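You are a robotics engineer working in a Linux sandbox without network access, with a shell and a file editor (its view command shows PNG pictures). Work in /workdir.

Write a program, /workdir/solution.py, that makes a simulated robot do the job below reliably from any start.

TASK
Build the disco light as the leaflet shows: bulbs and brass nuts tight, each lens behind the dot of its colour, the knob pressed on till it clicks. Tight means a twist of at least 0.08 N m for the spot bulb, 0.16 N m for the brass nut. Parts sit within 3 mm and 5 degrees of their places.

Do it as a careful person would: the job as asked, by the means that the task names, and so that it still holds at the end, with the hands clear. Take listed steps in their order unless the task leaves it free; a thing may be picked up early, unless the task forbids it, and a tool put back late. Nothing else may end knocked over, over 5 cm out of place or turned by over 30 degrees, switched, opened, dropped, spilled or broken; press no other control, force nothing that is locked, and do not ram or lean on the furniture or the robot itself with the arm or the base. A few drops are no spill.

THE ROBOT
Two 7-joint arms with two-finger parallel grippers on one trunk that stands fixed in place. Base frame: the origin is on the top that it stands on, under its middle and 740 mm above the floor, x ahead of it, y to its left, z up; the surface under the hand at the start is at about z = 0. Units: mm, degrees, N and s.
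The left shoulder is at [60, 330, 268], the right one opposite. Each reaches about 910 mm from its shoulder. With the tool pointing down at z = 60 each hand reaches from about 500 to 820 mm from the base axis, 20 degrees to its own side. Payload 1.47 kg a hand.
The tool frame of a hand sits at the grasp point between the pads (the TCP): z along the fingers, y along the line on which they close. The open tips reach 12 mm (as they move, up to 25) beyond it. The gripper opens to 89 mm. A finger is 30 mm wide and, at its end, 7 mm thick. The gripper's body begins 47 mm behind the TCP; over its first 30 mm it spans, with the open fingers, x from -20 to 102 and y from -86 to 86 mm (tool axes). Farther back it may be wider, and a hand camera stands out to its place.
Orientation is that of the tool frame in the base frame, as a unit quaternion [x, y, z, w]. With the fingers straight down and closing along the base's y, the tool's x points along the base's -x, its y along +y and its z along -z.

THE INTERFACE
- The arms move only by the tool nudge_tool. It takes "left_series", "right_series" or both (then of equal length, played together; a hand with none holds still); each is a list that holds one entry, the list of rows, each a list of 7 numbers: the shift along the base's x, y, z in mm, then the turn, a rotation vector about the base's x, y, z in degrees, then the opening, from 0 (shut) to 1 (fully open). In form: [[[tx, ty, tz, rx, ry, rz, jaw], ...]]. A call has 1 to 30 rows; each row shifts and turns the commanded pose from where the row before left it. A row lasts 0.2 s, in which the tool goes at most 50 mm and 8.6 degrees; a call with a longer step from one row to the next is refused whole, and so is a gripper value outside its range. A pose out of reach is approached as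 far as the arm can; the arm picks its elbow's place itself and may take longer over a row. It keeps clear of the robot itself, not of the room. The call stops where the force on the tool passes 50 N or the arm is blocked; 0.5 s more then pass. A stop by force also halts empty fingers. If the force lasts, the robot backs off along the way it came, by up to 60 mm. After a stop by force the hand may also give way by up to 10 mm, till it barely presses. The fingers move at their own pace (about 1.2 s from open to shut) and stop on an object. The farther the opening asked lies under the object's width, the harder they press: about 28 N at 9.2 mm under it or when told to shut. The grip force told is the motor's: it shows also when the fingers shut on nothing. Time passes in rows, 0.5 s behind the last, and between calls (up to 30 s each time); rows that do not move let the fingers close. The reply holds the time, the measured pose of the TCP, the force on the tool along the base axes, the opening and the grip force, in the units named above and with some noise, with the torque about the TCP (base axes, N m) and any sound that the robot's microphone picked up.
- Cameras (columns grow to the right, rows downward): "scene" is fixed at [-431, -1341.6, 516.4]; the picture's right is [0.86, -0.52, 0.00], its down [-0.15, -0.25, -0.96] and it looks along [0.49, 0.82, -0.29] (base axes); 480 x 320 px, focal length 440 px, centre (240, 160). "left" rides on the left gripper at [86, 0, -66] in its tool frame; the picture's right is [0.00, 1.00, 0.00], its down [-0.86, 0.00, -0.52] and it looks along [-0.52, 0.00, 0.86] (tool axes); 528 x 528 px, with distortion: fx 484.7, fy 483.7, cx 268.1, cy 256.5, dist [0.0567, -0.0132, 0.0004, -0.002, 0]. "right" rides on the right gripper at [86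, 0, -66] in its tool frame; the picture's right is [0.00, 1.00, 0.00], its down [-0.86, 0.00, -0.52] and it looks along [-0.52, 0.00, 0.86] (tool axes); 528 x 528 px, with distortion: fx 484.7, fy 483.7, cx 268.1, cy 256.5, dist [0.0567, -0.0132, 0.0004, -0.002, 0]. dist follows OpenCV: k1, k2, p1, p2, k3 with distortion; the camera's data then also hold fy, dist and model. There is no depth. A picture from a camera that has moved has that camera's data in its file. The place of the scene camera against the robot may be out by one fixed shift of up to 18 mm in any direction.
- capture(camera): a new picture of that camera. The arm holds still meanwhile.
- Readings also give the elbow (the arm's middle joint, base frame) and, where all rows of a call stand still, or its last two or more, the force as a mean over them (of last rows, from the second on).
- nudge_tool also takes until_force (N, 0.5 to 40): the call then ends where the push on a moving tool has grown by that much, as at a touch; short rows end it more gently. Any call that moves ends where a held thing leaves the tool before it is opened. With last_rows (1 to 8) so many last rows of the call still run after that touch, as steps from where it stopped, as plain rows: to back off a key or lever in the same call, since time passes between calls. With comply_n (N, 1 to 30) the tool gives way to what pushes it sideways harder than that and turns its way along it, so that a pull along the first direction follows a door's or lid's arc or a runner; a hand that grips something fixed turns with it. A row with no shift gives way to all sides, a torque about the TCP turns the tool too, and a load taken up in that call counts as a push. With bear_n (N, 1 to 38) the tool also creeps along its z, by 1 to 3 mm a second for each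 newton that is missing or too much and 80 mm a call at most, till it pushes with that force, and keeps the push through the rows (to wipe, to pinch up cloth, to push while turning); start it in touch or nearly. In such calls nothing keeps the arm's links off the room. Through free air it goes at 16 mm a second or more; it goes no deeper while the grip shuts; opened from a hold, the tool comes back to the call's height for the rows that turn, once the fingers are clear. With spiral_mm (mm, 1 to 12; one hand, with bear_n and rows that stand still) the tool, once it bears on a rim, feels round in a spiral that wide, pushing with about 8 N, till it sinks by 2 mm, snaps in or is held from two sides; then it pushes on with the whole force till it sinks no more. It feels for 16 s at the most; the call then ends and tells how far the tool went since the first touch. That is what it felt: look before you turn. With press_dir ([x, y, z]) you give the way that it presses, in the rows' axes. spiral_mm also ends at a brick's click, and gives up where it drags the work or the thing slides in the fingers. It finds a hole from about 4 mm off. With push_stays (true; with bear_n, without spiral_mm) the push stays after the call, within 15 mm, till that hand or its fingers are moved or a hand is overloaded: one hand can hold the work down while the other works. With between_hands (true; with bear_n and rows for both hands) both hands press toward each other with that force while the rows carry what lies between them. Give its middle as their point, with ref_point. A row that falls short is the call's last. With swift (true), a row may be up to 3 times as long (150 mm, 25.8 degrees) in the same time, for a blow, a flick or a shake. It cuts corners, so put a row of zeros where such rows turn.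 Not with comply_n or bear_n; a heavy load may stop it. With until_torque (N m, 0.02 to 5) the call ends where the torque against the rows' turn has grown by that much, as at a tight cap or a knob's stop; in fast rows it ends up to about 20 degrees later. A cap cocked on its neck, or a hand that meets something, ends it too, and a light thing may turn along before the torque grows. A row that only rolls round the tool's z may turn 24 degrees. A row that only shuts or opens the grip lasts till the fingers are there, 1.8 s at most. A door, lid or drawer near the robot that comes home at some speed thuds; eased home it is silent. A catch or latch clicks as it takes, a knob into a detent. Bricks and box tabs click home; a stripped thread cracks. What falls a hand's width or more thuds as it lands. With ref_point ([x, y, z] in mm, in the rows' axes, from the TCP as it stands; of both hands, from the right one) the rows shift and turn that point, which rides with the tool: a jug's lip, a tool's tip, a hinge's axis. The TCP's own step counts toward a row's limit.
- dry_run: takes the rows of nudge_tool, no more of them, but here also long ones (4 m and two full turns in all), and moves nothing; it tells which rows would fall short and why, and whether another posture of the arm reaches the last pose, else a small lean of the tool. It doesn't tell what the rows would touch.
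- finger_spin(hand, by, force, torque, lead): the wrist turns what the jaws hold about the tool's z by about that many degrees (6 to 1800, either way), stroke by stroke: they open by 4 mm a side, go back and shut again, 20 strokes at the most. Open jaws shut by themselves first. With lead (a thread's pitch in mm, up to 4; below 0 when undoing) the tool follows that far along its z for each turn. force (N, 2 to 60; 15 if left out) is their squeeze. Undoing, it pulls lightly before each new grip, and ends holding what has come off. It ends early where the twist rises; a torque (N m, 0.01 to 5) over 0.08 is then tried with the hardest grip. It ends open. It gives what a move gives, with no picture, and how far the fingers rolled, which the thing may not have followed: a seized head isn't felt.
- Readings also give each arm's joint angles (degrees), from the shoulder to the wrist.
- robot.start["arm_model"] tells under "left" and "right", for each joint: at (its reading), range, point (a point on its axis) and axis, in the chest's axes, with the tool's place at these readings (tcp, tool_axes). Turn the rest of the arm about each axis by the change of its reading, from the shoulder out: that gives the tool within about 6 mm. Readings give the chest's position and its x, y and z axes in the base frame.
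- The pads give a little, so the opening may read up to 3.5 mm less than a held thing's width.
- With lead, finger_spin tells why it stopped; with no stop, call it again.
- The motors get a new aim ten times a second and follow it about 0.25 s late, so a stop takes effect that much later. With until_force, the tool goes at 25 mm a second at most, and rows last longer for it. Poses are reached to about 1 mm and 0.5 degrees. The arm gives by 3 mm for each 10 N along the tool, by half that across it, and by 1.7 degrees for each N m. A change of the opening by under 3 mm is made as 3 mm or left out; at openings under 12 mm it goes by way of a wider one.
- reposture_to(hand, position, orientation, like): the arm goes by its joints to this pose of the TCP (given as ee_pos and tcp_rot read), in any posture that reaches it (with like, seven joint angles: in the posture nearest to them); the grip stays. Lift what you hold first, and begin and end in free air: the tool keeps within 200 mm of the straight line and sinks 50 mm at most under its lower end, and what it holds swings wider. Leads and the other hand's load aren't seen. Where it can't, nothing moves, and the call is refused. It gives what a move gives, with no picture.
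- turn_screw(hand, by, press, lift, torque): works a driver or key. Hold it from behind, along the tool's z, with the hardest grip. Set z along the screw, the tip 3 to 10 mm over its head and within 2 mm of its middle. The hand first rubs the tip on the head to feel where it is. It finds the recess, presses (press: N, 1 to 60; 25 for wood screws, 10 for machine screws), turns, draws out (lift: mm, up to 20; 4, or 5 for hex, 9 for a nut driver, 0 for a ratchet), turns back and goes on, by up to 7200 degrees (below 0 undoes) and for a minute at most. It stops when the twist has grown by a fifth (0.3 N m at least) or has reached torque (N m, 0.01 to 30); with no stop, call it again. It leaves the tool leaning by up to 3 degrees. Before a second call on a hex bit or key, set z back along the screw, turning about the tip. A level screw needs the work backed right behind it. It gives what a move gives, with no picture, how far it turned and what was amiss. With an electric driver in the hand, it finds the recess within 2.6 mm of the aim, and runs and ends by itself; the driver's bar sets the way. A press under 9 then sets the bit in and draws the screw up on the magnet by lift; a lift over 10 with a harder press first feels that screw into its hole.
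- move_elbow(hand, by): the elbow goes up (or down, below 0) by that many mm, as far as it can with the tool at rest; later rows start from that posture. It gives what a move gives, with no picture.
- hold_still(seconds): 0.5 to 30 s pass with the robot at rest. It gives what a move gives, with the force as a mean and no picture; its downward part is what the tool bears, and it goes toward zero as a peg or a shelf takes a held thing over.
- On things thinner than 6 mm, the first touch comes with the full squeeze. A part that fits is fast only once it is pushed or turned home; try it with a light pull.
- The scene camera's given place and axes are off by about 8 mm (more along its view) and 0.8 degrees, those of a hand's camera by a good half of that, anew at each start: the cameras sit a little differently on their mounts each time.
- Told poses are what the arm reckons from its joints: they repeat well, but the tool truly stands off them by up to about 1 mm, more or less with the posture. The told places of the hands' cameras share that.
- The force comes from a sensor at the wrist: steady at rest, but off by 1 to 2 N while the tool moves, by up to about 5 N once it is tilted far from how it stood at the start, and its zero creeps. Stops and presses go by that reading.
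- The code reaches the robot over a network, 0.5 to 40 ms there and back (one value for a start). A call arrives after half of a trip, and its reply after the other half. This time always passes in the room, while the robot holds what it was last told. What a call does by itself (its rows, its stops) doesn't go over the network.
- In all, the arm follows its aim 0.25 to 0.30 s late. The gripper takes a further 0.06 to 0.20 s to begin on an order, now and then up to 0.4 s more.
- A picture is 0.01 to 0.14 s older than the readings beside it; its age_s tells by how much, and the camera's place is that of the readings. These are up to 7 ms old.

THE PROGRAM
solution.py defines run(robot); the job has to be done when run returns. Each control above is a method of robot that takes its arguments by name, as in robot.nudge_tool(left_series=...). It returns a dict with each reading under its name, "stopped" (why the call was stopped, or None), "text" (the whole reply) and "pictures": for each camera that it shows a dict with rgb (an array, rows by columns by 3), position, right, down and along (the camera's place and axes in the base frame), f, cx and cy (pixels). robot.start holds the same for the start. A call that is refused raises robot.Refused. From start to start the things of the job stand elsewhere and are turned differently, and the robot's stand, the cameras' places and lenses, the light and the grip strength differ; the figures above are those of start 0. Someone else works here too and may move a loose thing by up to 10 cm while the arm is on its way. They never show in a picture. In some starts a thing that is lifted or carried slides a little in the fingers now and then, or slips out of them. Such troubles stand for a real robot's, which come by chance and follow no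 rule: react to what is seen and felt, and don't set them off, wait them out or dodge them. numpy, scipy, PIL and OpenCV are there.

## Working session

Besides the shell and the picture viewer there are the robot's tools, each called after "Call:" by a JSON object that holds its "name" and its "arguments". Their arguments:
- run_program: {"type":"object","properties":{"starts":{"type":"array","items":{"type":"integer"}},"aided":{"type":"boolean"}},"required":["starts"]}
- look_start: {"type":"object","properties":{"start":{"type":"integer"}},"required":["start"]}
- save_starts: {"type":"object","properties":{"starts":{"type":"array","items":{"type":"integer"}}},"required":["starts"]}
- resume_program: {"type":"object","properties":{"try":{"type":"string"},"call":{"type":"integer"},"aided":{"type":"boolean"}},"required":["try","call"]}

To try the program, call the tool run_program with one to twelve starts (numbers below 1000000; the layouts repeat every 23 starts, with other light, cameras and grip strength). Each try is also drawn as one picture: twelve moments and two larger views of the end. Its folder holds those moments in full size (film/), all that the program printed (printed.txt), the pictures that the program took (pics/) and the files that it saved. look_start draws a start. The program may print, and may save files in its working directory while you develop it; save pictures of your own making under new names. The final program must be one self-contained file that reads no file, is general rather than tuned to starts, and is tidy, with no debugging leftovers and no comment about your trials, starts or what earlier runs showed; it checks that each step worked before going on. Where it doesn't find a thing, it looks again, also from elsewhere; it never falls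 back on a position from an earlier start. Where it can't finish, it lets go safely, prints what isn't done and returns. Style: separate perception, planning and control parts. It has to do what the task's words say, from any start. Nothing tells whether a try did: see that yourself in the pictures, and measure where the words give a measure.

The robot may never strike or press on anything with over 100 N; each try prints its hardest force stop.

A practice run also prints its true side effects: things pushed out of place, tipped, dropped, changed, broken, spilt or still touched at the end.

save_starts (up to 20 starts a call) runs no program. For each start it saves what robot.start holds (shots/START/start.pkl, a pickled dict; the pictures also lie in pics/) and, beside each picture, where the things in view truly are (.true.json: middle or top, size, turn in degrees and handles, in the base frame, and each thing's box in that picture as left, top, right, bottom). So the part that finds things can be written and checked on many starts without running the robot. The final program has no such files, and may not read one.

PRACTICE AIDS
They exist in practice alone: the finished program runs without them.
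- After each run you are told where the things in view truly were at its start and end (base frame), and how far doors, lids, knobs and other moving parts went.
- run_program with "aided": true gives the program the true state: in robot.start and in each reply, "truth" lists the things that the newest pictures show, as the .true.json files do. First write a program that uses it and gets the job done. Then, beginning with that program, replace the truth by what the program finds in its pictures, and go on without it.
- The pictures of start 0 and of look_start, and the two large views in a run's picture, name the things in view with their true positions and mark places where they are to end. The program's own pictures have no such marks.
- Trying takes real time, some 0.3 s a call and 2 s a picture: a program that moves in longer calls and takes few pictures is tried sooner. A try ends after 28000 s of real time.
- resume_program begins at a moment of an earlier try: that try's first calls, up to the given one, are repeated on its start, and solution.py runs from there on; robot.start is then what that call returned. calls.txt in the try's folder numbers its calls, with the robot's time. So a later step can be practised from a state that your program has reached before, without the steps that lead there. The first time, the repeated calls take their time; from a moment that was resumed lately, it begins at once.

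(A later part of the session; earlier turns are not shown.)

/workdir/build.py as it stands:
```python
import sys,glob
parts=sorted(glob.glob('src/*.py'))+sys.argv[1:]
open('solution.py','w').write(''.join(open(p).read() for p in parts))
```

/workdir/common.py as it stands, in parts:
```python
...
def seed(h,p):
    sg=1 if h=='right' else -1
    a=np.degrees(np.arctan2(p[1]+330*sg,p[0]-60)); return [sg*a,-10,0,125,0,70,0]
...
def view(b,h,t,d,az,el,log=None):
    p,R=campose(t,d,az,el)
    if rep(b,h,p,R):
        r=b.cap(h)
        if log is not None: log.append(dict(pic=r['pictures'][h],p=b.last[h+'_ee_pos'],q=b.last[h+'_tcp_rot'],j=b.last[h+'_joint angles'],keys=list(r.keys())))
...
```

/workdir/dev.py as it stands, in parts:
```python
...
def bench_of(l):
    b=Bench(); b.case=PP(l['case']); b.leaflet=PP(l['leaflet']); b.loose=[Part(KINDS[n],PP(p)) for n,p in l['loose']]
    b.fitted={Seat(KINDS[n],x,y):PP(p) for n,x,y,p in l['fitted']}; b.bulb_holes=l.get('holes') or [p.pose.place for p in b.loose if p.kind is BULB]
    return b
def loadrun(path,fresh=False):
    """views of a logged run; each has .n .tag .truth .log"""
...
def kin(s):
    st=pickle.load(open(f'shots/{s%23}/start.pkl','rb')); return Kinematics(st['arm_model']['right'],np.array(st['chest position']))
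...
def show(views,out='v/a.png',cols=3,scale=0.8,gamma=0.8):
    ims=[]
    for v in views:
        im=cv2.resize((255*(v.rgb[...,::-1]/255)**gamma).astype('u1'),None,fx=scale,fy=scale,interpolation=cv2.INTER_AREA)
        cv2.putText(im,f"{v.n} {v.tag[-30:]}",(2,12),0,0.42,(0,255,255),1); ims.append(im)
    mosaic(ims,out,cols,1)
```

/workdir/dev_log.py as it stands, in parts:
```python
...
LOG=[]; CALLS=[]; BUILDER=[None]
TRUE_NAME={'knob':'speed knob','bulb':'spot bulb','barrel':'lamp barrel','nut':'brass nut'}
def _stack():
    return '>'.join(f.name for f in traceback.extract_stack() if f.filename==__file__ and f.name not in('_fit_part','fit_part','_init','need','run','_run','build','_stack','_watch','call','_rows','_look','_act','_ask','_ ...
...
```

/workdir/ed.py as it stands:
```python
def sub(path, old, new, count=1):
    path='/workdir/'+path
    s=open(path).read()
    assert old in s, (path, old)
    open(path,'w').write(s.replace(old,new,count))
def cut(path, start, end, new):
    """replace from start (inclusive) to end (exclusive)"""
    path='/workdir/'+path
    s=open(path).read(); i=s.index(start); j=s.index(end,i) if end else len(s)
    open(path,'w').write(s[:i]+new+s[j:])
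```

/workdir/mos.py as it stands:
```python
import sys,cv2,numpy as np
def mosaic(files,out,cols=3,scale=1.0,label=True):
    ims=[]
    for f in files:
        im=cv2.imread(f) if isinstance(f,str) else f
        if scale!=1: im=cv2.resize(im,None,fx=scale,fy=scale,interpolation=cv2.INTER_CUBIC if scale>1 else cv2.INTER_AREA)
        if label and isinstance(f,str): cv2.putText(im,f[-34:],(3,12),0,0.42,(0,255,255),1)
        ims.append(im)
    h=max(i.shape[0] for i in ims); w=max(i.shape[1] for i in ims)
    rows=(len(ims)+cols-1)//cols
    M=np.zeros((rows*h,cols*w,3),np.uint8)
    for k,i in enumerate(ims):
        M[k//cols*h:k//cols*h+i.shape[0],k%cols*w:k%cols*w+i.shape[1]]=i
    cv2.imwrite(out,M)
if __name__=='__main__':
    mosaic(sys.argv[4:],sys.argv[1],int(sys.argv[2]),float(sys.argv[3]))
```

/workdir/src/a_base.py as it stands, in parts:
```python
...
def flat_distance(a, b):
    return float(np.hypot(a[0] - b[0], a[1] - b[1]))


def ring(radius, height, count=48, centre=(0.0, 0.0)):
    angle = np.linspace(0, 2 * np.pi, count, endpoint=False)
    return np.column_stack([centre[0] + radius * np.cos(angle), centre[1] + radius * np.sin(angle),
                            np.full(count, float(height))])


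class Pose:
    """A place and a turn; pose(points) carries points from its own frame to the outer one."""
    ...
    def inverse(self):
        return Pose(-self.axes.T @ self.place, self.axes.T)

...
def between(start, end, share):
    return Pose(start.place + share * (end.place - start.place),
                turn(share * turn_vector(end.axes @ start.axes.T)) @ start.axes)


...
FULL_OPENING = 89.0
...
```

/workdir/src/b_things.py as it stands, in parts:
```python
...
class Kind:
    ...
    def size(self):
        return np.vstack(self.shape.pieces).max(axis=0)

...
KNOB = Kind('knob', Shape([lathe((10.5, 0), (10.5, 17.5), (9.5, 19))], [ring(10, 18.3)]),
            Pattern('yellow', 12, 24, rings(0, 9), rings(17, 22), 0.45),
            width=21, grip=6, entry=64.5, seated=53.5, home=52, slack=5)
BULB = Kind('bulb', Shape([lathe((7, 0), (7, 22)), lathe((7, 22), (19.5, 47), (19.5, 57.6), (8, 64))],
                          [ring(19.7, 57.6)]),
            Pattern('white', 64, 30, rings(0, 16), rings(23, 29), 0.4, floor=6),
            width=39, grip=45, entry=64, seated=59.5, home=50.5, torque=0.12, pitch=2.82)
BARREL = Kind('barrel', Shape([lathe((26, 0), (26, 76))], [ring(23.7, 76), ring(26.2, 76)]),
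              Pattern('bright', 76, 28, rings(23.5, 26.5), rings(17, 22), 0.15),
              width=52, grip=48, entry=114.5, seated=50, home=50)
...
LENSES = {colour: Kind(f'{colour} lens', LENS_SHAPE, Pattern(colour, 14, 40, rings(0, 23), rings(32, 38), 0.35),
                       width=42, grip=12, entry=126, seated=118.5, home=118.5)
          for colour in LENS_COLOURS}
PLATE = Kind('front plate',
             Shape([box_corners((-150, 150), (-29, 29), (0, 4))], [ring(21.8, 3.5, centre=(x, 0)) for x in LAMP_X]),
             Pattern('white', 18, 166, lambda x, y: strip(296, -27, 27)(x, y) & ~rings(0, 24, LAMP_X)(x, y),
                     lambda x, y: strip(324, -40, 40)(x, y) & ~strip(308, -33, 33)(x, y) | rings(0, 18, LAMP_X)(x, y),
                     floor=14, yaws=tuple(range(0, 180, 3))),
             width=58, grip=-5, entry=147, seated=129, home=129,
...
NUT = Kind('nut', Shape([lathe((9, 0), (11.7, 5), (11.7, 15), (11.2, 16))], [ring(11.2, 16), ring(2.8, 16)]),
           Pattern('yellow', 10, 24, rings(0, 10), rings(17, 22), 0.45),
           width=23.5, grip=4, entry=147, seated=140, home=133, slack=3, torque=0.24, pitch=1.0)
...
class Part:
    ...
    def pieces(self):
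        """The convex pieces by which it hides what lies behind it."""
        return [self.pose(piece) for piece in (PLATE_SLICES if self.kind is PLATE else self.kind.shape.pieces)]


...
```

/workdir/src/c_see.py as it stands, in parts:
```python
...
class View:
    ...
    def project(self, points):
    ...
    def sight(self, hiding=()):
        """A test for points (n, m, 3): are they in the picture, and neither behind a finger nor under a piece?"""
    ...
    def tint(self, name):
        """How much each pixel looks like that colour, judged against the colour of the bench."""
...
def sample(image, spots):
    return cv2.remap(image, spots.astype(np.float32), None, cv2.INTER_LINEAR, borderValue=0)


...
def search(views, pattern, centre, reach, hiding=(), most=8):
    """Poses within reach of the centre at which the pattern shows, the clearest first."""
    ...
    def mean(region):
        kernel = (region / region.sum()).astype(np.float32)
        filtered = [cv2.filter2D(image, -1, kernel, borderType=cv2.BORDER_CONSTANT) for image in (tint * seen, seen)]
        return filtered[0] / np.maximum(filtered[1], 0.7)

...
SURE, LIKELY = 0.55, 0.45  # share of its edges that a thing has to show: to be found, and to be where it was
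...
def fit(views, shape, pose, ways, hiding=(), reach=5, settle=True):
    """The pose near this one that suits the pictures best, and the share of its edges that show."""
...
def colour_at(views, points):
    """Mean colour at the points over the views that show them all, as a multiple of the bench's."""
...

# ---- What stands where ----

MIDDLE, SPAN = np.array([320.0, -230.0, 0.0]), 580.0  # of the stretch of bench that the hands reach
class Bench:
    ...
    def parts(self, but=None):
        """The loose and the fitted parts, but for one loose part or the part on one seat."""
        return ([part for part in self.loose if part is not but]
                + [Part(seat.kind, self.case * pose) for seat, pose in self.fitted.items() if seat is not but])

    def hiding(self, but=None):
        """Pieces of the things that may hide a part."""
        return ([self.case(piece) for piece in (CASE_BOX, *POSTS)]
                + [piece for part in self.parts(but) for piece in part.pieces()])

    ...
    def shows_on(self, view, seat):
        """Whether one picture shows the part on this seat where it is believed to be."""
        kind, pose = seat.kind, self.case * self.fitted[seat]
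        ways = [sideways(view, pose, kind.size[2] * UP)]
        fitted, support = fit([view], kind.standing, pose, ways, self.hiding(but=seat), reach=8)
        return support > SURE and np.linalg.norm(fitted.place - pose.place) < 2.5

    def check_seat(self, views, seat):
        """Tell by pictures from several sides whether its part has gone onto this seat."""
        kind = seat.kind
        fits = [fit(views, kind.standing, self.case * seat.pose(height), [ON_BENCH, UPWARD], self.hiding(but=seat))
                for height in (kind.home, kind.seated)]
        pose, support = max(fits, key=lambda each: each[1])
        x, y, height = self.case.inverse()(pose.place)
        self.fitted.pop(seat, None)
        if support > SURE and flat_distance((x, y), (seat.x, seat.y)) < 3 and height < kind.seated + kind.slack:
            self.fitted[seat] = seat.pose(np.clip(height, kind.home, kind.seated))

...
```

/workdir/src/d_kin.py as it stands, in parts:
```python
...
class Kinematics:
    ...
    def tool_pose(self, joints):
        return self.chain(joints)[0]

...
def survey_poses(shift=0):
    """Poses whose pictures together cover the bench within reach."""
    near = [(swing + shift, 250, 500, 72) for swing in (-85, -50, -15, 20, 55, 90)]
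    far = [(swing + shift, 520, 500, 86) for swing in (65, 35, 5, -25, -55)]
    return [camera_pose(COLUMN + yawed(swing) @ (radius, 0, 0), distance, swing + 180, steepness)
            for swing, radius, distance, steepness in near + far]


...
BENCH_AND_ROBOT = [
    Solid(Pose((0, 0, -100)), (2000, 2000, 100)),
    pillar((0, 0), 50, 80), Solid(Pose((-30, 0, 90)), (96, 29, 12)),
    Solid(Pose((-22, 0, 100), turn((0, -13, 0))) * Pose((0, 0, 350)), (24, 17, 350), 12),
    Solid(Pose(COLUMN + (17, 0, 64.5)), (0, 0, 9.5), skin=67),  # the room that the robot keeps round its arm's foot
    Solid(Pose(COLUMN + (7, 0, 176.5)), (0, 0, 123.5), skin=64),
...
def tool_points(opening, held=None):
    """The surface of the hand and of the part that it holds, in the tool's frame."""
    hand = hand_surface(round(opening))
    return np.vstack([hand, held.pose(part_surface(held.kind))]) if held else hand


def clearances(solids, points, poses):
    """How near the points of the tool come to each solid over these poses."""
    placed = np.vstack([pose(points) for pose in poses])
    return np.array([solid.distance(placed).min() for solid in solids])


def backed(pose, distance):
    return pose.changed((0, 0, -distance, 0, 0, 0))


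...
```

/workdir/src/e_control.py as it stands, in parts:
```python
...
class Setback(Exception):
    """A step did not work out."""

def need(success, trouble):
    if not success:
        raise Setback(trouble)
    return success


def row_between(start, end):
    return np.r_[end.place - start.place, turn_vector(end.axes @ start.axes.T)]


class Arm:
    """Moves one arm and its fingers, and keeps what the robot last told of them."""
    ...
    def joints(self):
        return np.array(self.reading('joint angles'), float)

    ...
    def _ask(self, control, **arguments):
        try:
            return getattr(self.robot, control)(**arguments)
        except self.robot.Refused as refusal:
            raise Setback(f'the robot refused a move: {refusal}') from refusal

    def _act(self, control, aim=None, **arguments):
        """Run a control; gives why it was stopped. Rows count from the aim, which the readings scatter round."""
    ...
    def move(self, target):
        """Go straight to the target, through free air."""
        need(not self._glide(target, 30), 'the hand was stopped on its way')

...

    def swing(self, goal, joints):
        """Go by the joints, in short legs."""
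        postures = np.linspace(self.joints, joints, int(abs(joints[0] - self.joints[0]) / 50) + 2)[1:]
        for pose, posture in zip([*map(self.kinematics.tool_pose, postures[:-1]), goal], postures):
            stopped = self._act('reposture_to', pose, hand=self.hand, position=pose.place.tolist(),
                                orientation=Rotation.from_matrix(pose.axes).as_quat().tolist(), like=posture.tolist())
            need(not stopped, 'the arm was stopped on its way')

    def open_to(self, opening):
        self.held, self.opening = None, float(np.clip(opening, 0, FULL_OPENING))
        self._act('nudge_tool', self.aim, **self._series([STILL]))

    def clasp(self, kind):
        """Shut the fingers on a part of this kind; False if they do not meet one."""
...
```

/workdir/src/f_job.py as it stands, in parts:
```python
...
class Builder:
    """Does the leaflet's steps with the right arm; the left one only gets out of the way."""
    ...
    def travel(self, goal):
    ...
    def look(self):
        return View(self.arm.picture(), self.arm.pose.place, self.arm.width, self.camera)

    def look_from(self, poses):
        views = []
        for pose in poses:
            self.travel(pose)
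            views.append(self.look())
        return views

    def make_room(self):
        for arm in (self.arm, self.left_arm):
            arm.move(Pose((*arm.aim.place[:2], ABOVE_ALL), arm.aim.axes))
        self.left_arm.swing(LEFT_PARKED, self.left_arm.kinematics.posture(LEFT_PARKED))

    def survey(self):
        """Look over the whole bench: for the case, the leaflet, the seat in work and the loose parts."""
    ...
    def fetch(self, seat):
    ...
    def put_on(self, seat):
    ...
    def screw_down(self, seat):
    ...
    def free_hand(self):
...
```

```bash
cd /workdir; grep REFUSED runs/027_start6/spy.txt | head -1; cat > t10.py <<'E'
exec(open('dev.py').read())
K=kin(6)
q0=np.array([51, -33, 5, 162, -10, 79, 159.]);
import re
l=[x for x in open('runs/027_start6/spy.txt') if 'REFUSED' in x][0]
kw=eval(l[l.index('{'):]); q1=np.array(kw['like']); print(q1)
pts=tool_points(21)
for s in np.linspace(0,1,9):
    q=q0+s*(q1-q0); p=K.tool_pose(q); print(q.round(),p.place.round(),clearances(BENCH_AND_ROBOT,pts,[p]).round())
E
python3 t10.py; sed -n '/^-- knob x=37.5 call 2[0-9][0-9]/,/^-- bulb/p' runs/027_start6/spy.txt | cut -c1-200 | head -40
```

```text
97 reposture_to put_on>go_over>travel>swing REFUSED it found no way there; nothing moved {'hand': 'right', 'position': [214.34262412896288, -272.62938610823835, 149.43023185234452], 'orientation': [0.9777224837987465, -0.02481985890782402, -0.20842916755707644, -3.727827707072397e-05], 'like': [11.649469578364062, -37.33607991667901, 0.7923795797829705, 161.3966377761646, 6.097051595761686, 79.46032984526462, 12.723563218526522]}
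[ 11.65 -37.34   0.79 161.4    6.1   79.46  12.72]
[ 51. -33.   5. 162. -10.  79. 159.] [ 185. -231.  138.] [108. 197. 177. 196.  58.  38. 275. 307.  80. 126. 415. 447.]
[ 46. -34.   4. 162.  -8.  79. 141.] [ 187. -237.  138.] [106. 211. 184. 212.  58.  57. 298. 321.  79. 125. 433. 460.]
[ 41. -34.   4. 162.  -6.  79. 122.] [ 190. -243.  139.] [106. 221. 195. 226.  58.  55. 324. 339.  80. 125. 448. 473.]
[ 36. -35.   3. 162.  -4.  79. 104.] [ 193. -248.  140.] [107. 236. 211. 237.  60.  56. 349. 360.  81. 127. 460. 483.]
[ 31. -35.   3. 162.  -2.  79.  86.] [ 197. -253.  141.] [111. 249. 223. 251.  59.  57. 377. 382.  81. 129. 474. 496.]
[ 26. -36.   2. 162.   0.  79.  68.] [ 200. -257.  143.] [111. 258. 237. 264.  59.  56. 396. 408.  79. 131. 492. 509.]
[ 21. -36.   2. 162.   2.  79.  49.] [ 205. -262.  145.] [112. 261. 244. 277.  60.  58. 409. 433.  80. 134. 505. 515.]
[ 17. -37.   1. 161.   4.  79.  31.] [ 209. -267.  147.] [115. 266. 250. 286.  62.  60. 424. 461.  82. 136. 513. 525.]
[ 12. -37.   1. 161.   6.  79.  13.] [ 214. -273.  149.] [120. 273. 259. 293.  66.  64. 434. 482.  87. 138. 525. 538.]
-- knob x=37.5 call 230 t=380.6 cpu=159
231 t=411.4 nudge fetch>open_to p=[322.0, -765.6, 400.4] F=[-0.6, 0.0, 0.1] w=31.2 g=0.1 q=[-59, -15, 0, 114, 0, 53, 0]  
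232 t=418.0 repos fetch>go_over>travel>swing p=[396.8, -430.2, 258.3] F=[-0.7, -0.2, 0.2] w=31.2 g=0.2 q=[-16, -27, 0, 139, -1, 65, -4]  
233 t=420.3 repos fetch>go_over>travel>swing p=[214.4, -262.0, 144.6] F=[-0.5, -0.4, 0.0] w=31.2 g=0.0 q=[26, -40, 1, 164, -2, 76, -7]  
234 dry fetch>go_over>reaches every row is in reach
     station [ 183.54 -283.95    0.  ] lean 20 spin 15 cost 39
235 capture fetch>look
236 t=424.5 nudge fetch>descend>feel p=[191.1, -278.0, 65.5] F=[-0.5, -0.4, 0.0] w=31.2 g=0.0 q=[26, -35, 1, 176, -3, 59, -7]  
237 capture fetch>look
238 t=425.3 nudge fetch>descend>move p=[191.6, -278.1, 65.7] F=[-0.6, -0.4, 0.0] w=31.2 g=0.1 q=[26, -35, 1, 176, -3, 59, -7]  
239 t=427.2 nudge fetch>descend>feel p=[182.8, -285.1, 35.2] F=[-0.6, -0.3, 0.1] w=31.2 g=0.1 q=[24, -29, 1, 179, -4, 50, -7]  
240 t=428.4 nudge fetch>clasp>open_to p=[182.8, -285.2, 35.2] F=[-0.6, -0.3, -0.1] w=21.1 g=25.9 q=[24, -29, 1, 179, -4, 50, -7]  
241 capture fetch>look
     held off [ 0.02 -0.2   0.09] tilt 0 vs 0
242 t=429.4 nudge fetch>withdraw>move p=[191.3, -278.1, 65.0] F=[-0.3, -0.4, -0.3] w=21.1 g=25.8 q=[25, -34, 1, 175, -3, 59, -8]  
243 t=430.5 nudge fetch>withdraw>move p=[214.7, -262.0, 145.0] F=[-0.6, -0.3, -0.1] w=21.1 g=26.2 q=[26, -40, 1, 163, -2, 77, -8]  
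244 t=432.8 repos put_on>go_over>travel>swing p=[281.2, -292.8, 187.0] F=[-0.8, -0.1, -0.1] w=21.1 g=25.9 q=[9, -29, 0, 149, 1, 80, 2]  
245 dry put_on>go_over>reaches every row is in reach
     station [ 253.85 -296.05   53.5 ] lean 20 spin 270 cost 2
246 capture put_on>aim_again>look
     held off [ 0.02  0.29 -0.12] tilt 0 vs 0
     hold [-0.    0.    0.01  0.   -0.    0.  ]
247 t=437.0 nudge put_on>descend>feel p=[251.4, -296.2, 108.0] F=[-0.8, 0.0, 0.2] w=21.1 g=26.1 q=[9, -28, 0, 162, 1, 66, 2]  
248 capture put_on>aim_again>look
     held off [ 0.22 -0.13  0.87] tilt 0 vs 0
     hold [-0.    0.   -0.08 -0.    0.   -0.  ]
249 t=440.2 nudge put_on>set_down>descend>feel p=[252.1, -296.1, 88.6] F=[-0.8, -0.1, 0.6] w=21.1 g=25.7 q=[9, -24, 0, 164, 1, 60, 2]  stopped in row 12 (right hand): the force on the tool changed by 
250 t=441.1 nudge put_on>open_to p=[252.0, -296.1, 88.5] F=[-0.8, 0.0, 0.0] w=31.2 g=0.1 q=[9, -24, 0, 164, 1, 60, 2]  
251 t=441.8 nudge put_on>withdraw>move p=[251.2, -296.1, 107.3] F=[-0.7, -0.2, 0.0] w=31.2 g=0.0 q=[9, -28, 0, 163, 1, 65, 2]  
252 t=443.0 nudge put_on>withdraw>move p=[279.9, -293.8, 186.8] F=[-0.6, -0.1, -0.3] w=31.2 g=0.1 q=[8, -30, 0, 150, 1, 80, 2]  
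253 t=444.3 nudge press_home>open_to p=[280.1, -293.7, 186.9] F=[-0.7, 0.0, -0.1] w=0.0 g=21.1 q=[8, -30, 0, 150, 1, 80, 2]  
254 t=446.4 repos press_home>go_over>travel>swing p=[267.8, -294.0, 191.6] F=[-0.6, -0.2, -0.2] w=0.0 g=21.4 q=[8, -38, 0, 154, 1, 79, 2]  
255 dry press_home>go_over>reaches every row is in reach
     station [ 253.61 -295.81   53.75] lean 15 spin 270 cost 6
256 t=450.3 nudge press_home>descend>feel p=[245.9, -295.7, 110.0] F=[-0.6, -0.3, 0.2] w=0.0 g=21.3 q=[9, -36, 1, 167, 2, 64, 2]  
257 t=451.1 nudge press_home>descend>move p=[246.1, -295.7, 110.3] F=[-0.6, -0.3, 0.1] w=0.0 g=21.5 q=[9, -36, 1, 167, 2, 64, 2]  
258 t=453.2 nudge press_home>descend>feel p=[246.3, -295.6, 99.8] F=[-1.3, -0.2, 1.2] w=0.0 g=20.4 q=[9, -34, 1, 168, 2, 61, 2]  stopped in row 8 (right hand): the force on the tool changed by as much
259 t=456.7 nudge press_home>press p=[247.6, -295.5, 98.1] F=[-7.0, 1.3, 19.7] w=0.0 g=20.9 q=[9, -34, 1, 168, 2, 60, 2] {'heard': 'snap'} 
260 t=457.6 nudge press_home>press p=[245.5, -296.0, 99.6] F=[-0.7, -0.1, 0.2] w=0.0 g=22.0 q=[9, -34, 1, 168, 2, 61, 2]  
261 t=458.5 nudge press_home>withdraw>move p=[246.2, -296.0, 110.0] F=[-0.7, -0.1, -0.2] w=0.0 g=20.6 q=[9, -36, 1, 167, 2, 64, 2]  
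```

```bash
cd /workdir; sed -n 95,100p runs/027_start6/calls.txt | cut -c1-200; cat dev_x.py | head -30; cat > dev_x.py <<'E'

def run(robot):
    print(sorted(robot.start))
    pos=np.array([214.34262412896288, -272.62938610823835, 149.43023185234452]); ori=[0.9777224837987465, -0.02481985890782402, -0.20842916755707644, -3.727827707072397e-05]
    like=[11.649469578364062, -37.33607991667901, 0.7923795797829705, 161.3966377761646, 6.097051595761686, 79.46032984526462, 12.723563218526522]
    p0=robot.start['right_ee_pos']; o0=robot.start['right_tcp_rot']; q0=robot.start['right_joint angles']
    def go(tag,p,o,l):
        try:
            r=robot.reposture_to(hand='right',position=list(map(float,p)),orientation=list(map(float,o)),**({'like':list(map(float,l))} if l is not None else {})); print(tag,'ok',r['right_ee_pos'],r['right_joint angles'],r['t'],r['stopped']); return True
        except robot.Refused as e: print(tag,'refused',e)
    def back(): go(' back',p0,o0,q0)
    A=Pose(p0,Rotation.from_quat(o0).as_matrix()); B=Pose(pos,Rotation.from_quat(ori).as_matrix())
    if go('same',pos,ori,like): back()
    if go('nolike',pos,ori,None): back()
    for s in (0.25,0.5,0.75):
        M=between(A,B,s)
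        if go(f'share{s}',M.place,Rotation.from_matrix(M.axes).as_quat(),np.array(q0)+s*(np.array(like)-q0)): back()
    for up in (40,80,160):
        if go(f'up{up}',backed(B,up).place,ori,like): back()
    rows=[[*row_between(between(A,B,i/10),between(A,B,(i+1)/10)).tolist(),0.11] for i in range(10)]
    print(robot.dry_run(right_series=[rows])['text'])
E
python3 build.py dev_x.py
```

```text
95 168.0 s nudge_tool
96 169.2 s nudge_tool
97 170.6 s reposture_to
98 174.7 s nudge_tool
99 179.1 s nudge_tool
100 180.3 s nudge_tool

import pickle
def run(robot):
    A={h:Arm(robot,h) for h in HANDS}
    def travel(h,pose):
        a=A[h]; q1=a.kinematics.posture(pose)
        if q1 is None: print('no ik',h,np.round(pose.place)); return False
        q0=a.joints; n=int(np.abs(q1-q0)[0]/50)+1
        for i in range(1,n+1):
            q=q0+(q1-q0)*i/n; p=pose if i==n else a.kinematics.tool_pose(q)
            if not a.swing(p,q): print('refused/stopped',h,np.round(p.place),np.round(q),a.reply['stopped']); return False
        return True
    def dry(h,poses):
        a=A[h]; P=[a.aim]+poses
        rows=[[*map(float,b.place-c.place),*map(float,turn_vector(b.axes@c.axes.T)),a.opening/89] for c,b in zip(P,P[1:])]
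        return robot.dry_run(**{h+'_series':[rows]})['text']
    a=A['left']; a.move(Pose([*a.pose.place[:2],400],a.pose.axes)); travel('left',parking_pose('left'))
    a=A['right']; a.move(Pose([*a.pose.place[:2],390],a.pose.axes)); a.grip(36)
    sw=-88
    for lean,rs in ((0,(200,180,160,140)),(15,(140,120,100)),(25,(110,95))):
        for r in rs:
            low=Pose(COLUMN['right']+yawed(sw)@(r,0,28),tool_axes(sw+180,lean))
            hov=backed(low.raised(30),150)
            if not travel('right',hov): continue
            t=dry('right',[low.raised(30),low]); print(lean,r,'DRY',t[:20] if 'every' in t else t[28:260])
            a.move(low.raised(30)); a.move(low); print('    real',np.round(a.pose.place-low.place,1),a.joints,a.reply['stopped'])
            a.move(low.raised(30)); a.move(hov)
    travel('right',Pose(COLUMN['right']+yawed(-60)@(400,0,360),tool_axes(120)))
    A['left'].grip(54)
    for psw,pr in ((-88,400),(-88,560),(-125,560)):
```

Call:
{"name": "resume_program", "arguments": {"try": "027_start6", "call": 96, "aided": true}}

```text
start 6: the program ran to its end; ended at 189 s after 13 calls; force stops 0; side effects: chaser knob is still touched; picture: runs/028_start6/film.png
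truly, at the start (base frame, mm): disco light case middle [291.0, -254.0, 73.0], turned -83.0 degrees; lamp barrel middle [427.0, -450.0, 38.0], turned 11.0 degrees; red lens middle [250.0, -650.0, 14.0], turned 2.0 degrees; lamp barrel middle [391.0, -542.0, 38.0], turned -24.0 degrees; green lens middle [275.0, -472.0, 14.0], turned -4.0 degrees; lamp barrel middle [421.0, -627.0, 38.0], turned -16.0 degrees; blue lens middle [249.0, -572.0, 14.0], turned -1.0 degrees; front plate middle [397.0, 90.0, 16.0], turned -111.0 degrees; spot bulb middle [220.0, 92.0, 38.0], turned -20.0 degrees; spot bulb middle [199.0, 36.0, 38.0], turned -20.0 degrees; spot bulb middle [178.0, -20.0, 38.0], turned -20.0 degrees; brass nut middle [130.0, -435.0, 8.0], turned 15.0 degrees; brass nut middle [138.0, -530.0, 8.0], turned -18.0 degrees; speed knob middle [174.0, -364.0, 10.0], turned -19.0 degrees; plate rest middle [397.0, 90.0, 7.0], turned -111.0 degrees; bulb block middle [199.0, 36.0, 13.0], turned -110.0 degrees
truly, at the end (base frame, mm): disco light case middle [291.0, -254.0, 73.0], turned -83.0 degrees; lamp barrel middle [427.0, -450.0, 38.0], turned 11.0 degrees; red lens middle [250.0, -650.0, 14.0], turned 2.0 degrees; lamp barrel middle [391.0, -542.0, 38.0], turned -24.0 degrees; green lens middle [275.0, -472.0, 14.0], turned -4.0 degrees; lamp barrel middle [421.0, -627.0, 38.0], turned -16.0 degrees; blue lens middle [249.0, -572.0, 14.0], turned -1.0 degrees; front plate middle [397.0, 90.0, 16.0], turned -111.0 degrees; spot bulb middle [199.0, 36.0, 38.0], turned -20.0 degrees; spot bulb middle [178.0, -20.0, 38.0], turned -20.0 degrees; brass nut middle [130.0, -435.0, 8.0], turned 15.0 degrees; brass nut middle [138.0, -530.0, 8.0], turned -18.0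 degrees; speed knob middle [185.0, -231.0, 112.0], turned -27.0 degrees; bulb block middle [199.0, 36.0, 13.0], turned -110.0 degrees; plate rest middle [397.0, 90.0, 7.0], turned -111.0 degrees; leaflet middle [596.0, -336.0, 133.0], turned -83.0 degrees
['arm_model', 'chest axes', 'chest position', 'left_ee_pos', 'left_elbow', 'left_ft_force', 'left_grasp_force', 'left_gripper_width', 'left_joint angles', 'left_tcp_rot', 'left_torque', 'pictures', "right joints allow a turn about the tool's z of", 'right_ee_pos', 'right_elbow', 'right_ft_force', 'right_grasp_force', 'right_gripper_width', 'right_joint angles', 'right_tcp_rot', 'right_torque', 'stopped', 't', 'text', 'truth']
same refused it found no way there; nothing moved
nolike ok [214.6, -272.8, 149.3] [61.9, -53.6, -47.6, 160.3, -22.2, 85.0, 45.0] 172.1 None
 back ok [185.6, -229.1, 138.1] [49.9, -33.4, 5.6, 162.0, -9.3, 78.5, 158.5] 175.1 None
share0.25 ok [192.8, -239.9, 140.6] [49.5, -45.8, -1.8, 167.4, -10.8, 76.6, 128.5] 176.4 None
 back ok [185.4, -228.5, 138.5] [50.1, -33.1, 5.7, 161.8, -9.4, 78.7, 158.5] 177.7 None
share0.5 ok [199.6, -250.6, 144.2] [33.2, -52.8, 1.9, 169.7, -2.6, 75.5, 86.7] 179.8 None
 back ok [186.0, -228.4, 138.4] [50.0, -33.1, 5.5, 161.8, -9.4, 78.6, 158.6] 182.0 None
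share0.75 refused it found no way there; nothing moved
up40 refused it found no way there; nothing moved
up80 refused it found no way there; nothing moved
up160 ok [279.5, -274.5, 295.7] [14.6, -29.1, -4.2, 131.5, 3.1, 101.1, 14.4] 185.6 None
 back ok [185.3, -228.4, 138.2] [49.9, -33.5, 5.9, 162.1, -9.3, 78.5, 158.6] 189.1 None
every row is in reach
```

```bash
cd /workdir; python3 - <<'E'
from ed import *
sub('src/e_control.py','''def need(success, trouble):''','''class Refusal(Setback):
    """The robot would not make a move."""


def need(success, trouble):''')
sub('src/e_control.py',"raise Setback(f'the robot refused","raise Refusal(f'the robot refused")
cut('src/e_control.py',"    def swing(self, goal, joints):","    def open_to(",'''    def swing(self, goal, joints):
        """Go by the joints, in short legs. A leg that the robot finds no way for is gone in straight pieces."""
        postures = np.linspace(self.joints, joints, int(abs(joints[0] - self.joints[0]) / 50) + 2)
        for pose, start, end in zip([*map(self.kinematics.tool_pose, postures[1:-1]), goal], postures, postures[1:]):
            try:
                need(not self._act('reposture_to', pose, hand=self.hand, position=pose.place.tolist(), like=end.tolist(),
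                                   orientation=Rotation.from_matrix(pose.axes).as_quat().tolist()),
                     'the arm was stopped on its way')
            except Refusal:
                for piece in [*map(self.kinematics.tool_pose, np.linspace(start, end, 7)[1:-1]), pose]:
                    self.move(piece)

''')
sub('src/e_control.py','''        slipping = re.search(r'slip, at about ([\\d.]+)', stopped)
        return rolled, 'rose to the torque' in stopped or bool(slipping) and float(slipping[1]) > 0.8 * kind.torque
''','''        slipping = rolled < degrees / 2 and re.search(r'slip, at about ([\\d.]+)', stopped)
        return rolled, 'rose to the torque' in stopped or bool(slipping) and float(slipping[1]) > 0.8 * kind.torque
''')
E
cat t4.py
```

```text
exec(open('dev.py').read())
import collections
IM=[];R=collections.defaultdict(list); rng=np.random.default_rng(0)
for r in sys.argv[1:]:
    V,cam=loadrun(r); case=None
    for i,v in enumerate(V):
        b=bench_of(v.log)
        if v.tag.startswith('put_on') and v.held or (v.tag=='' and not v.held and len(b.fitted)>len(V[i-1].log['fitted'])):
            b.case=case or b.case
            near=V[i-1].tag.startswith('put_on') and V[i-1].held
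            seats=seats_in_order(LENS_COLOURS); seat=seats[len(b.fitted)] if v.held else list(b.fitted)[-1]
            k=seat.kind
            if not v.held:
                pose=b.case*b.fitted[seat]
                q,sq=fit([v],k.standing,pose,[sideways(v,pose,k.size[2]*UP)],b.hiding(but=seat),reach=8)
                R[(k.name[-4:],'after')].append([sq,np.linalg.norm(q.place-pose.place)])
                if sq<0.62: IM.append(overlay(v,k.standing,q,b.hiding(but=seat),size=400,text=f'{r} {v.n} {sq:.2f}'))
                continue
            hid=Part(v.held.kind,v.tool*v.held.pose).pieces()
            ways=[sideways(v,b.case,seat.pose(k.seated).place)]+[TURNING]
            p,s=b.fit_case([v],b.case,ways,hid,reach=8)
            a=rng.uniform(0,360); w=b.case.changed((*(yawed(a)@(rng.uniform(10,60),0,0)),0,0,rng.uniform(-8,8)))
            _,sw=b.fit_case([v],w,ways,hid,reach=8)
            t=[t for t in v.truth if t['name']=='disco light case'][0]
            out=[s,sw,np.linalg.norm(p.place-b.case.place),flat_distance(p.place,t['centre']),p.place[2],wrapped(p.yaw-b.case.yaw)]
            if s>SURE and out[2]<3: case=b.case=p
            R[(k.name[-4:],'near' if near else 'hover')].append(out)
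print('support wrong shift err z yaw')
for k,a in sorted(R.items()):
    a=np.array(a); print(f'{str(k):20}',len(a),' '.join(f'{lo:5.2f}..{hi:5.2f}' for j,(lo,hi) in enumerate(zip(a.min(0),a.max(0)))))
print(len(IM)); IM and mosaic(IM[:9],'v/a.png',3,1)
```

```bash
cd /workdir; cat > t11.py <<'E'
exec(open('dev.py').read())
V,cam=loadrun('027_start4')
S=[v for v in V if v.tag.startswith('survey')]
print([v.n for v in S])
show([S[i] for i in (19,20,21,22,23,25)],scale=0.9)
E
python3 t11.py
```

```text
[5, 7, 9, 12, 14, 16, 19, 21, 24, 27, 29, 32, 34, 36, 38, 40, 42, 44, 302, 305, 307, 309, 311, 313, 316, 319, 322, 325, 328]
```

View /workdir/v/a.png

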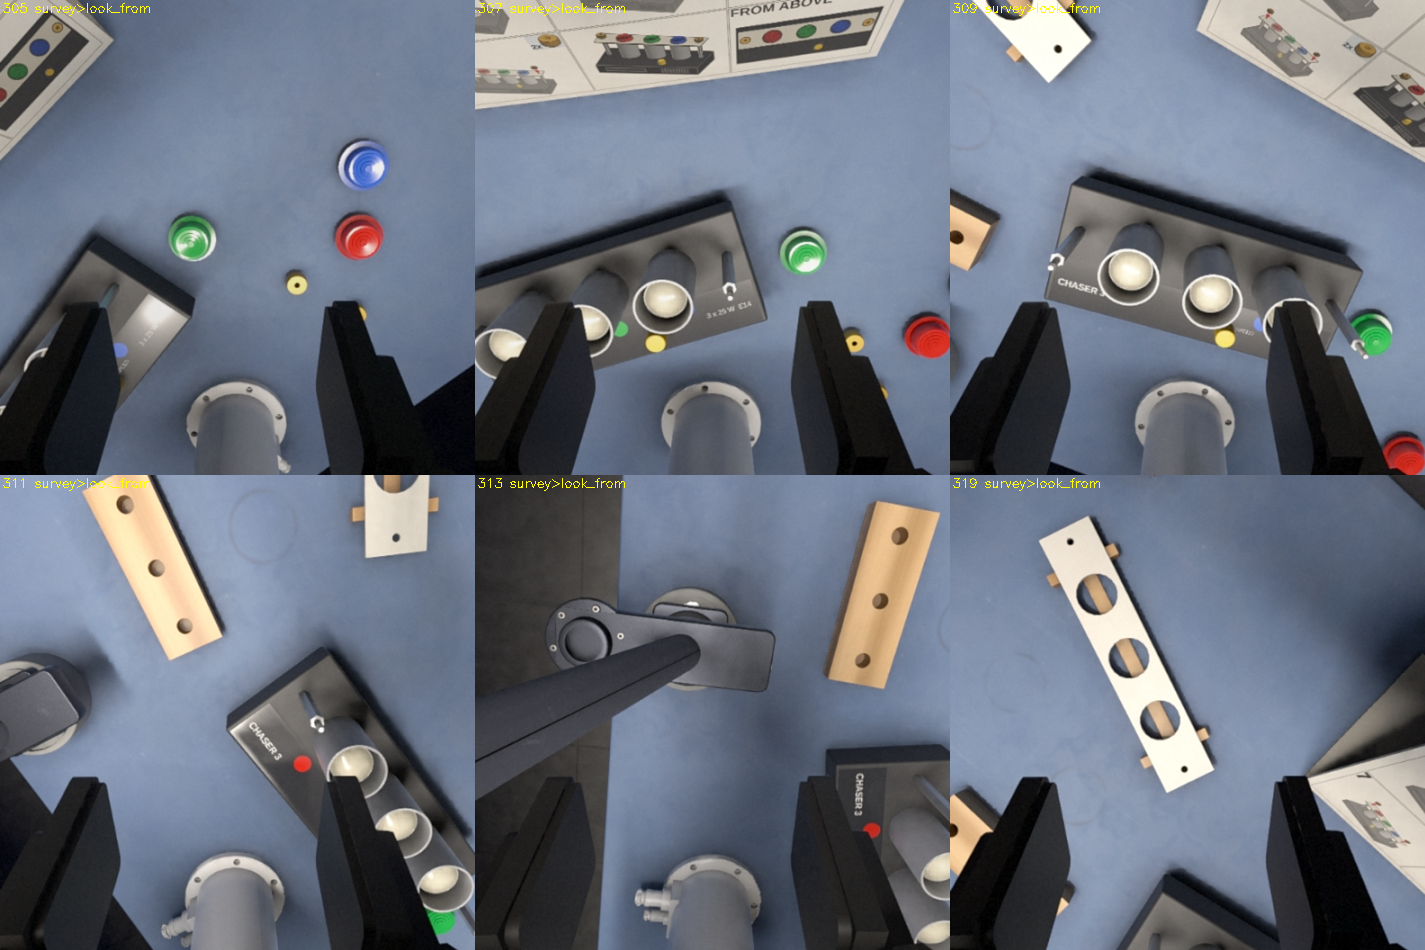

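```bash
cd /workdir; python3 - <<'E'
from ed import *
sub('src/c_see.py','''# ---- What stands where ----
''','''def has_its_look(views, part, hiding):
    """Tell apart what edges do not: a lens from the barrel under it or from another lens, a nut from the knob."""
    kind, top = part.kind, part.kind.size[2]
    if kind in (KNOB, NUT):
        middle, rim = (colour_at(views, part.pose(ring(radius, top, 8))).sum() for radius in (1, 7))
        return (middle < 0.8 * rim) == (kind is NUT)
    if kind in LENSES.values():
        points = part.pose(np.vstack([ring(8, top), ring(15, top - 2)]))[None]
        tints = [sample(view.tint(kind.pattern.tint), view.project(points))[view.sight(hiding)(points)] for view in views]
        return np.concatenate(tints).sum() > 0.4 * sum(map(len, tints))
    return True


# ---- What stands where ----
''')
E
cat > t12.py <<'E'
exec(open('dev.py').read())
import collections
R=collections.defaultdict(list)
def share(views,part,hiding):
    kind,top=part.kind,part.kind.size[2]
    points = part.pose(np.vstack([ring(8, top), ring(15, top - 2)]))[None]
    t=np.concatenate([sample(view.tint(kind.pattern.tint), view.project(points))[view.sight(hiding)(points)] for view in views])
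    return t.mean() if len(t) else -1
for r in sys.argv[1:]:
    V,cam=loadrun(r)
    for i,v in enumerate(V):
        b=bench_of(v.log)
        if v.tag=='' and not v.held and b.fitted and len(b.fitted)>len(V[i-1].log['fitted']):
            seat=list(b.fitted)[-1]; k=seat.kind
            if 'lens' in k.name:
                R[k.name].append(share([v],Part(k,b.case*b.fitted[seat]),b.hiding(but=seat)))
            if k is BARREL:
                for c,l in LENSES.items(): R['no '+c].append(share([v],Part(l,b.case*seat.pose(l.home)),b.hiding()))
for k,a in R.items(): print(k,np.round(np.sort(a),2)[[0,1,2,-3,-2,-1]])
E
OMP_NUM_THREADS=1 python3 t12.py $(ls runs | grep -E '^02[67]_')
```

```text
no red [0. 0. 0. 0. 0. 0.]
no green [0. 0. 0. 0. 0. 0.]
no blue [0. 0. 0. 0. 0. 0.]
blue lens [0.37 0.38 0.4  0.69 0.99 1.  ]
green lens [0.56 0.57 0.62 1.   1.   1.  ]
red lens [0.46 0.48 0.5  0.66 0.7  0.84]
```

```bash
cd /workdir; python3 - <<'E'
from ed import *
cut('src/c_see.py','def has_its_look','# ---- What stands where','''def has_colour(views, part, hiding):
    """False for a lens that does not show its colour: by its edges alone, an empty barrel passes for one."""
    if part.kind not in LENSES.values():
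        return True
    points = part.pose(np.vstack([ring(8, 28.5), ring(15, 26.5)]))[None]
    tints = [sample(view.tint(part.kind.pattern.tint), view.project(points))[view.sight(hiding)(points)]
             for view in views]
    return np.concatenate(tints).sum() > 0.15 * sum(map(len, tints))


''')
sub('src/c_see.py','''        fitted, support = fit([view], kind.standing, pose, ways, self.hiding(but=seat), reach=8)
        return support > SURE and np.linalg.norm(fitted.place - pose.place) < 2.5
''','''        fitted, support = fit([view], kind.standing, pose, ways, self.hiding(but=seat), reach=8)
        return (support > SURE and np.linalg.norm(fitted.place - pose.place) < 2.5
                and has_colour([view], Part(kind, fitted), self.hiding(but=seat)))
''')
sub('src/c_see.py','''        if support > SURE and flat_distance((x, y), (seat.x, seat.y)) < 3 and height < kind.seated + kind.slack:
''','''        if (support > SURE and flat_distance((x, y), (seat.x, seat.y)) < 3 and height < kind.seated + kind.slack
                and has_colour(views, Part(kind, pose), self.hiding())):
''')
sub('src/f_job.py','''        for pose in poses:
            self.travel(pose)
            views.append(self.look())
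''','''        for pose in poses:
            self.travel(pose)
            if self.arm.opening < FULL_OPENING:
                self.arm.open_to(FULL_OPENING)
            views.append(self.look())
''')
E
cat > dev_drop.py <<'E'

# ---- dev: forced drops ----
import random
DROP={'phase':None}
def _plan_drop(force=False,p=0.6):
    DROP['phase']=None; DROP['skip']=0
    if force or random.random()<p:
        DROP['phase'],DROP['skip']=random.choices([('fetch>withdraw',0),('fetch>withdraw',1),('put_on>go_over>travel>swing',0),('put_on>go_over>travel>swing',1),('put_on>descend>feel',0),('put_on>set_down>descend>feel',0)],[12,22,30,12,16,8])[0]
_act0=Arm._act
def _act(self,control,aim=None,**kw):
    ph=DROP['phase']
    if ph and self.held and aim is not None:
        st=_stack()
        if 'swing' in ph and st.startswith('put_on>descend'): ph=DROP['phase']='put_on>descend>feel'; DROP['skip']=0
        if st.startswith(ph):
            if DROP['skip']: DROP['skip']-=1
            else:
                DROP['phase']=None; f=random.random(); jaw=self.opening; wide=self.held.kind.width+4
                if control=='reposture_to':
                    q0=self.joints; q1=np.array(kw['like']); K=self.kinematics
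                    mid=K.tool_pose(q0+f*0.8*(q1-q0)); nxt=K.tool_pose(q0+min(f*0.8+0.3,1)*(q1-q0))
                    self.reply=self.robot.reposture_to(hand='right',position=mid.place.tolist(),orientation=Rotation.from_matrix(mid.axes).as_quat().tolist(),like=(q0+f*0.8*(q1-q0)).tolist())
                    d=nxt.place-mid.place; d*=min(1,100/np.linalg.norm(d)); d[2]=max(d[2],0)
                    rows=[[*map(float,d/3),0,0,0,wide/89]]*3
                else:
                    mid=between(self.aim,aim,f*0.9); n=4
                    rows=[[*map(float,row_between(self.aim,mid)/n),jaw/89]]*n+[[0,0,0,0,0,0,wide/89]]
                self.reply=self.robot.nudge_tool(right_series=[rows])
                print(f'DROP {self.held.kind.name} {ph} call {self.robot.n} at {self.pose.place} {self.reply.get("heard")}')
                up=[0,0,15,0,0,0,wide/89]
                self.reply=self.robot.nudge_tool(right_series=[[up,up,up]])
                self.aim=self.pose; self.opening=wide; kind,self.held=self.held.kind,None
                raise Setback(f'the {kind.name} slipped out of the fingers')
    return _act0(self,control,aim,**kw)
Arm._act=_act
E
cat > dev_drop1.py <<'E'
def _build(self):
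    random.seed(self.arm.robot.start['right_joint angles'][0]+time.time())
    self.make_room(); self.survey(); gone=set()
    for seat in list(self.todo):
        self.todo=self.todo[self.todo.index(seat):]
        _plan_drop(force='lens' in seat.kind.name and seat.x in gone,p=0.75 if seat.kind in (BULB,PLATE) else 0.55)
        try:
            self.fetch(seat); self.put_on(seat)
            if seat.kind is BULB: self.screw_down(seat)
            if seat.kind is not NUT: self.bench.fitted[seat]=seat.pose(seat.kind.home)
        except Setback as e:
            DROP['phase']=None
            if seat.kind is BARREL: gone.add(seat.x)
            try:
                self.free_hand(); V=self.look_from(survey_poses(0))
            except Setback: continue
            seen={}
            for l in LOG[-11:]:
                for t in l['truth']:
                    if t['name']==TRUE_NAME.get(seat.kind.name,seat.kind.name): seen[tuple(round(x/6) for x in t['centre'])]=t
            known=[p.pose((0,0,p.kind.size[2]/2)) for p in self.bench.parts()]+DROP.setdefault('old',[])
            for t in seen.values():
                if min(np.linalg.norm(k-t['centre']) for k in known)>6:
                    DROP['old'].append(np.array(t['centre']))
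                    print('    LANDED',t['name'],t['centre'],'tilt',t['tilt'],'in case',self.bench.case.inverse()(t['centre']).round()[:2],'call',self.arm.robot.n)
    self.todo=[]
Builder.build=_build
Builder.stand_down=lambda self:None
_watch=lambda *a:None
_init0=Exception.__init__
def _init(self,*a):
    _init0(self,*a); CALLS.append(f'   SETBACK {a} {_stack()}')
    if 'slipped' not in a[0]: print(CALLS[-1])
Setback.__init__=_init
E
python3 build.py dev_log.py dev_drop.py dev_drop1.py; python3 -c "import solution"
```

```text
(no output)
```

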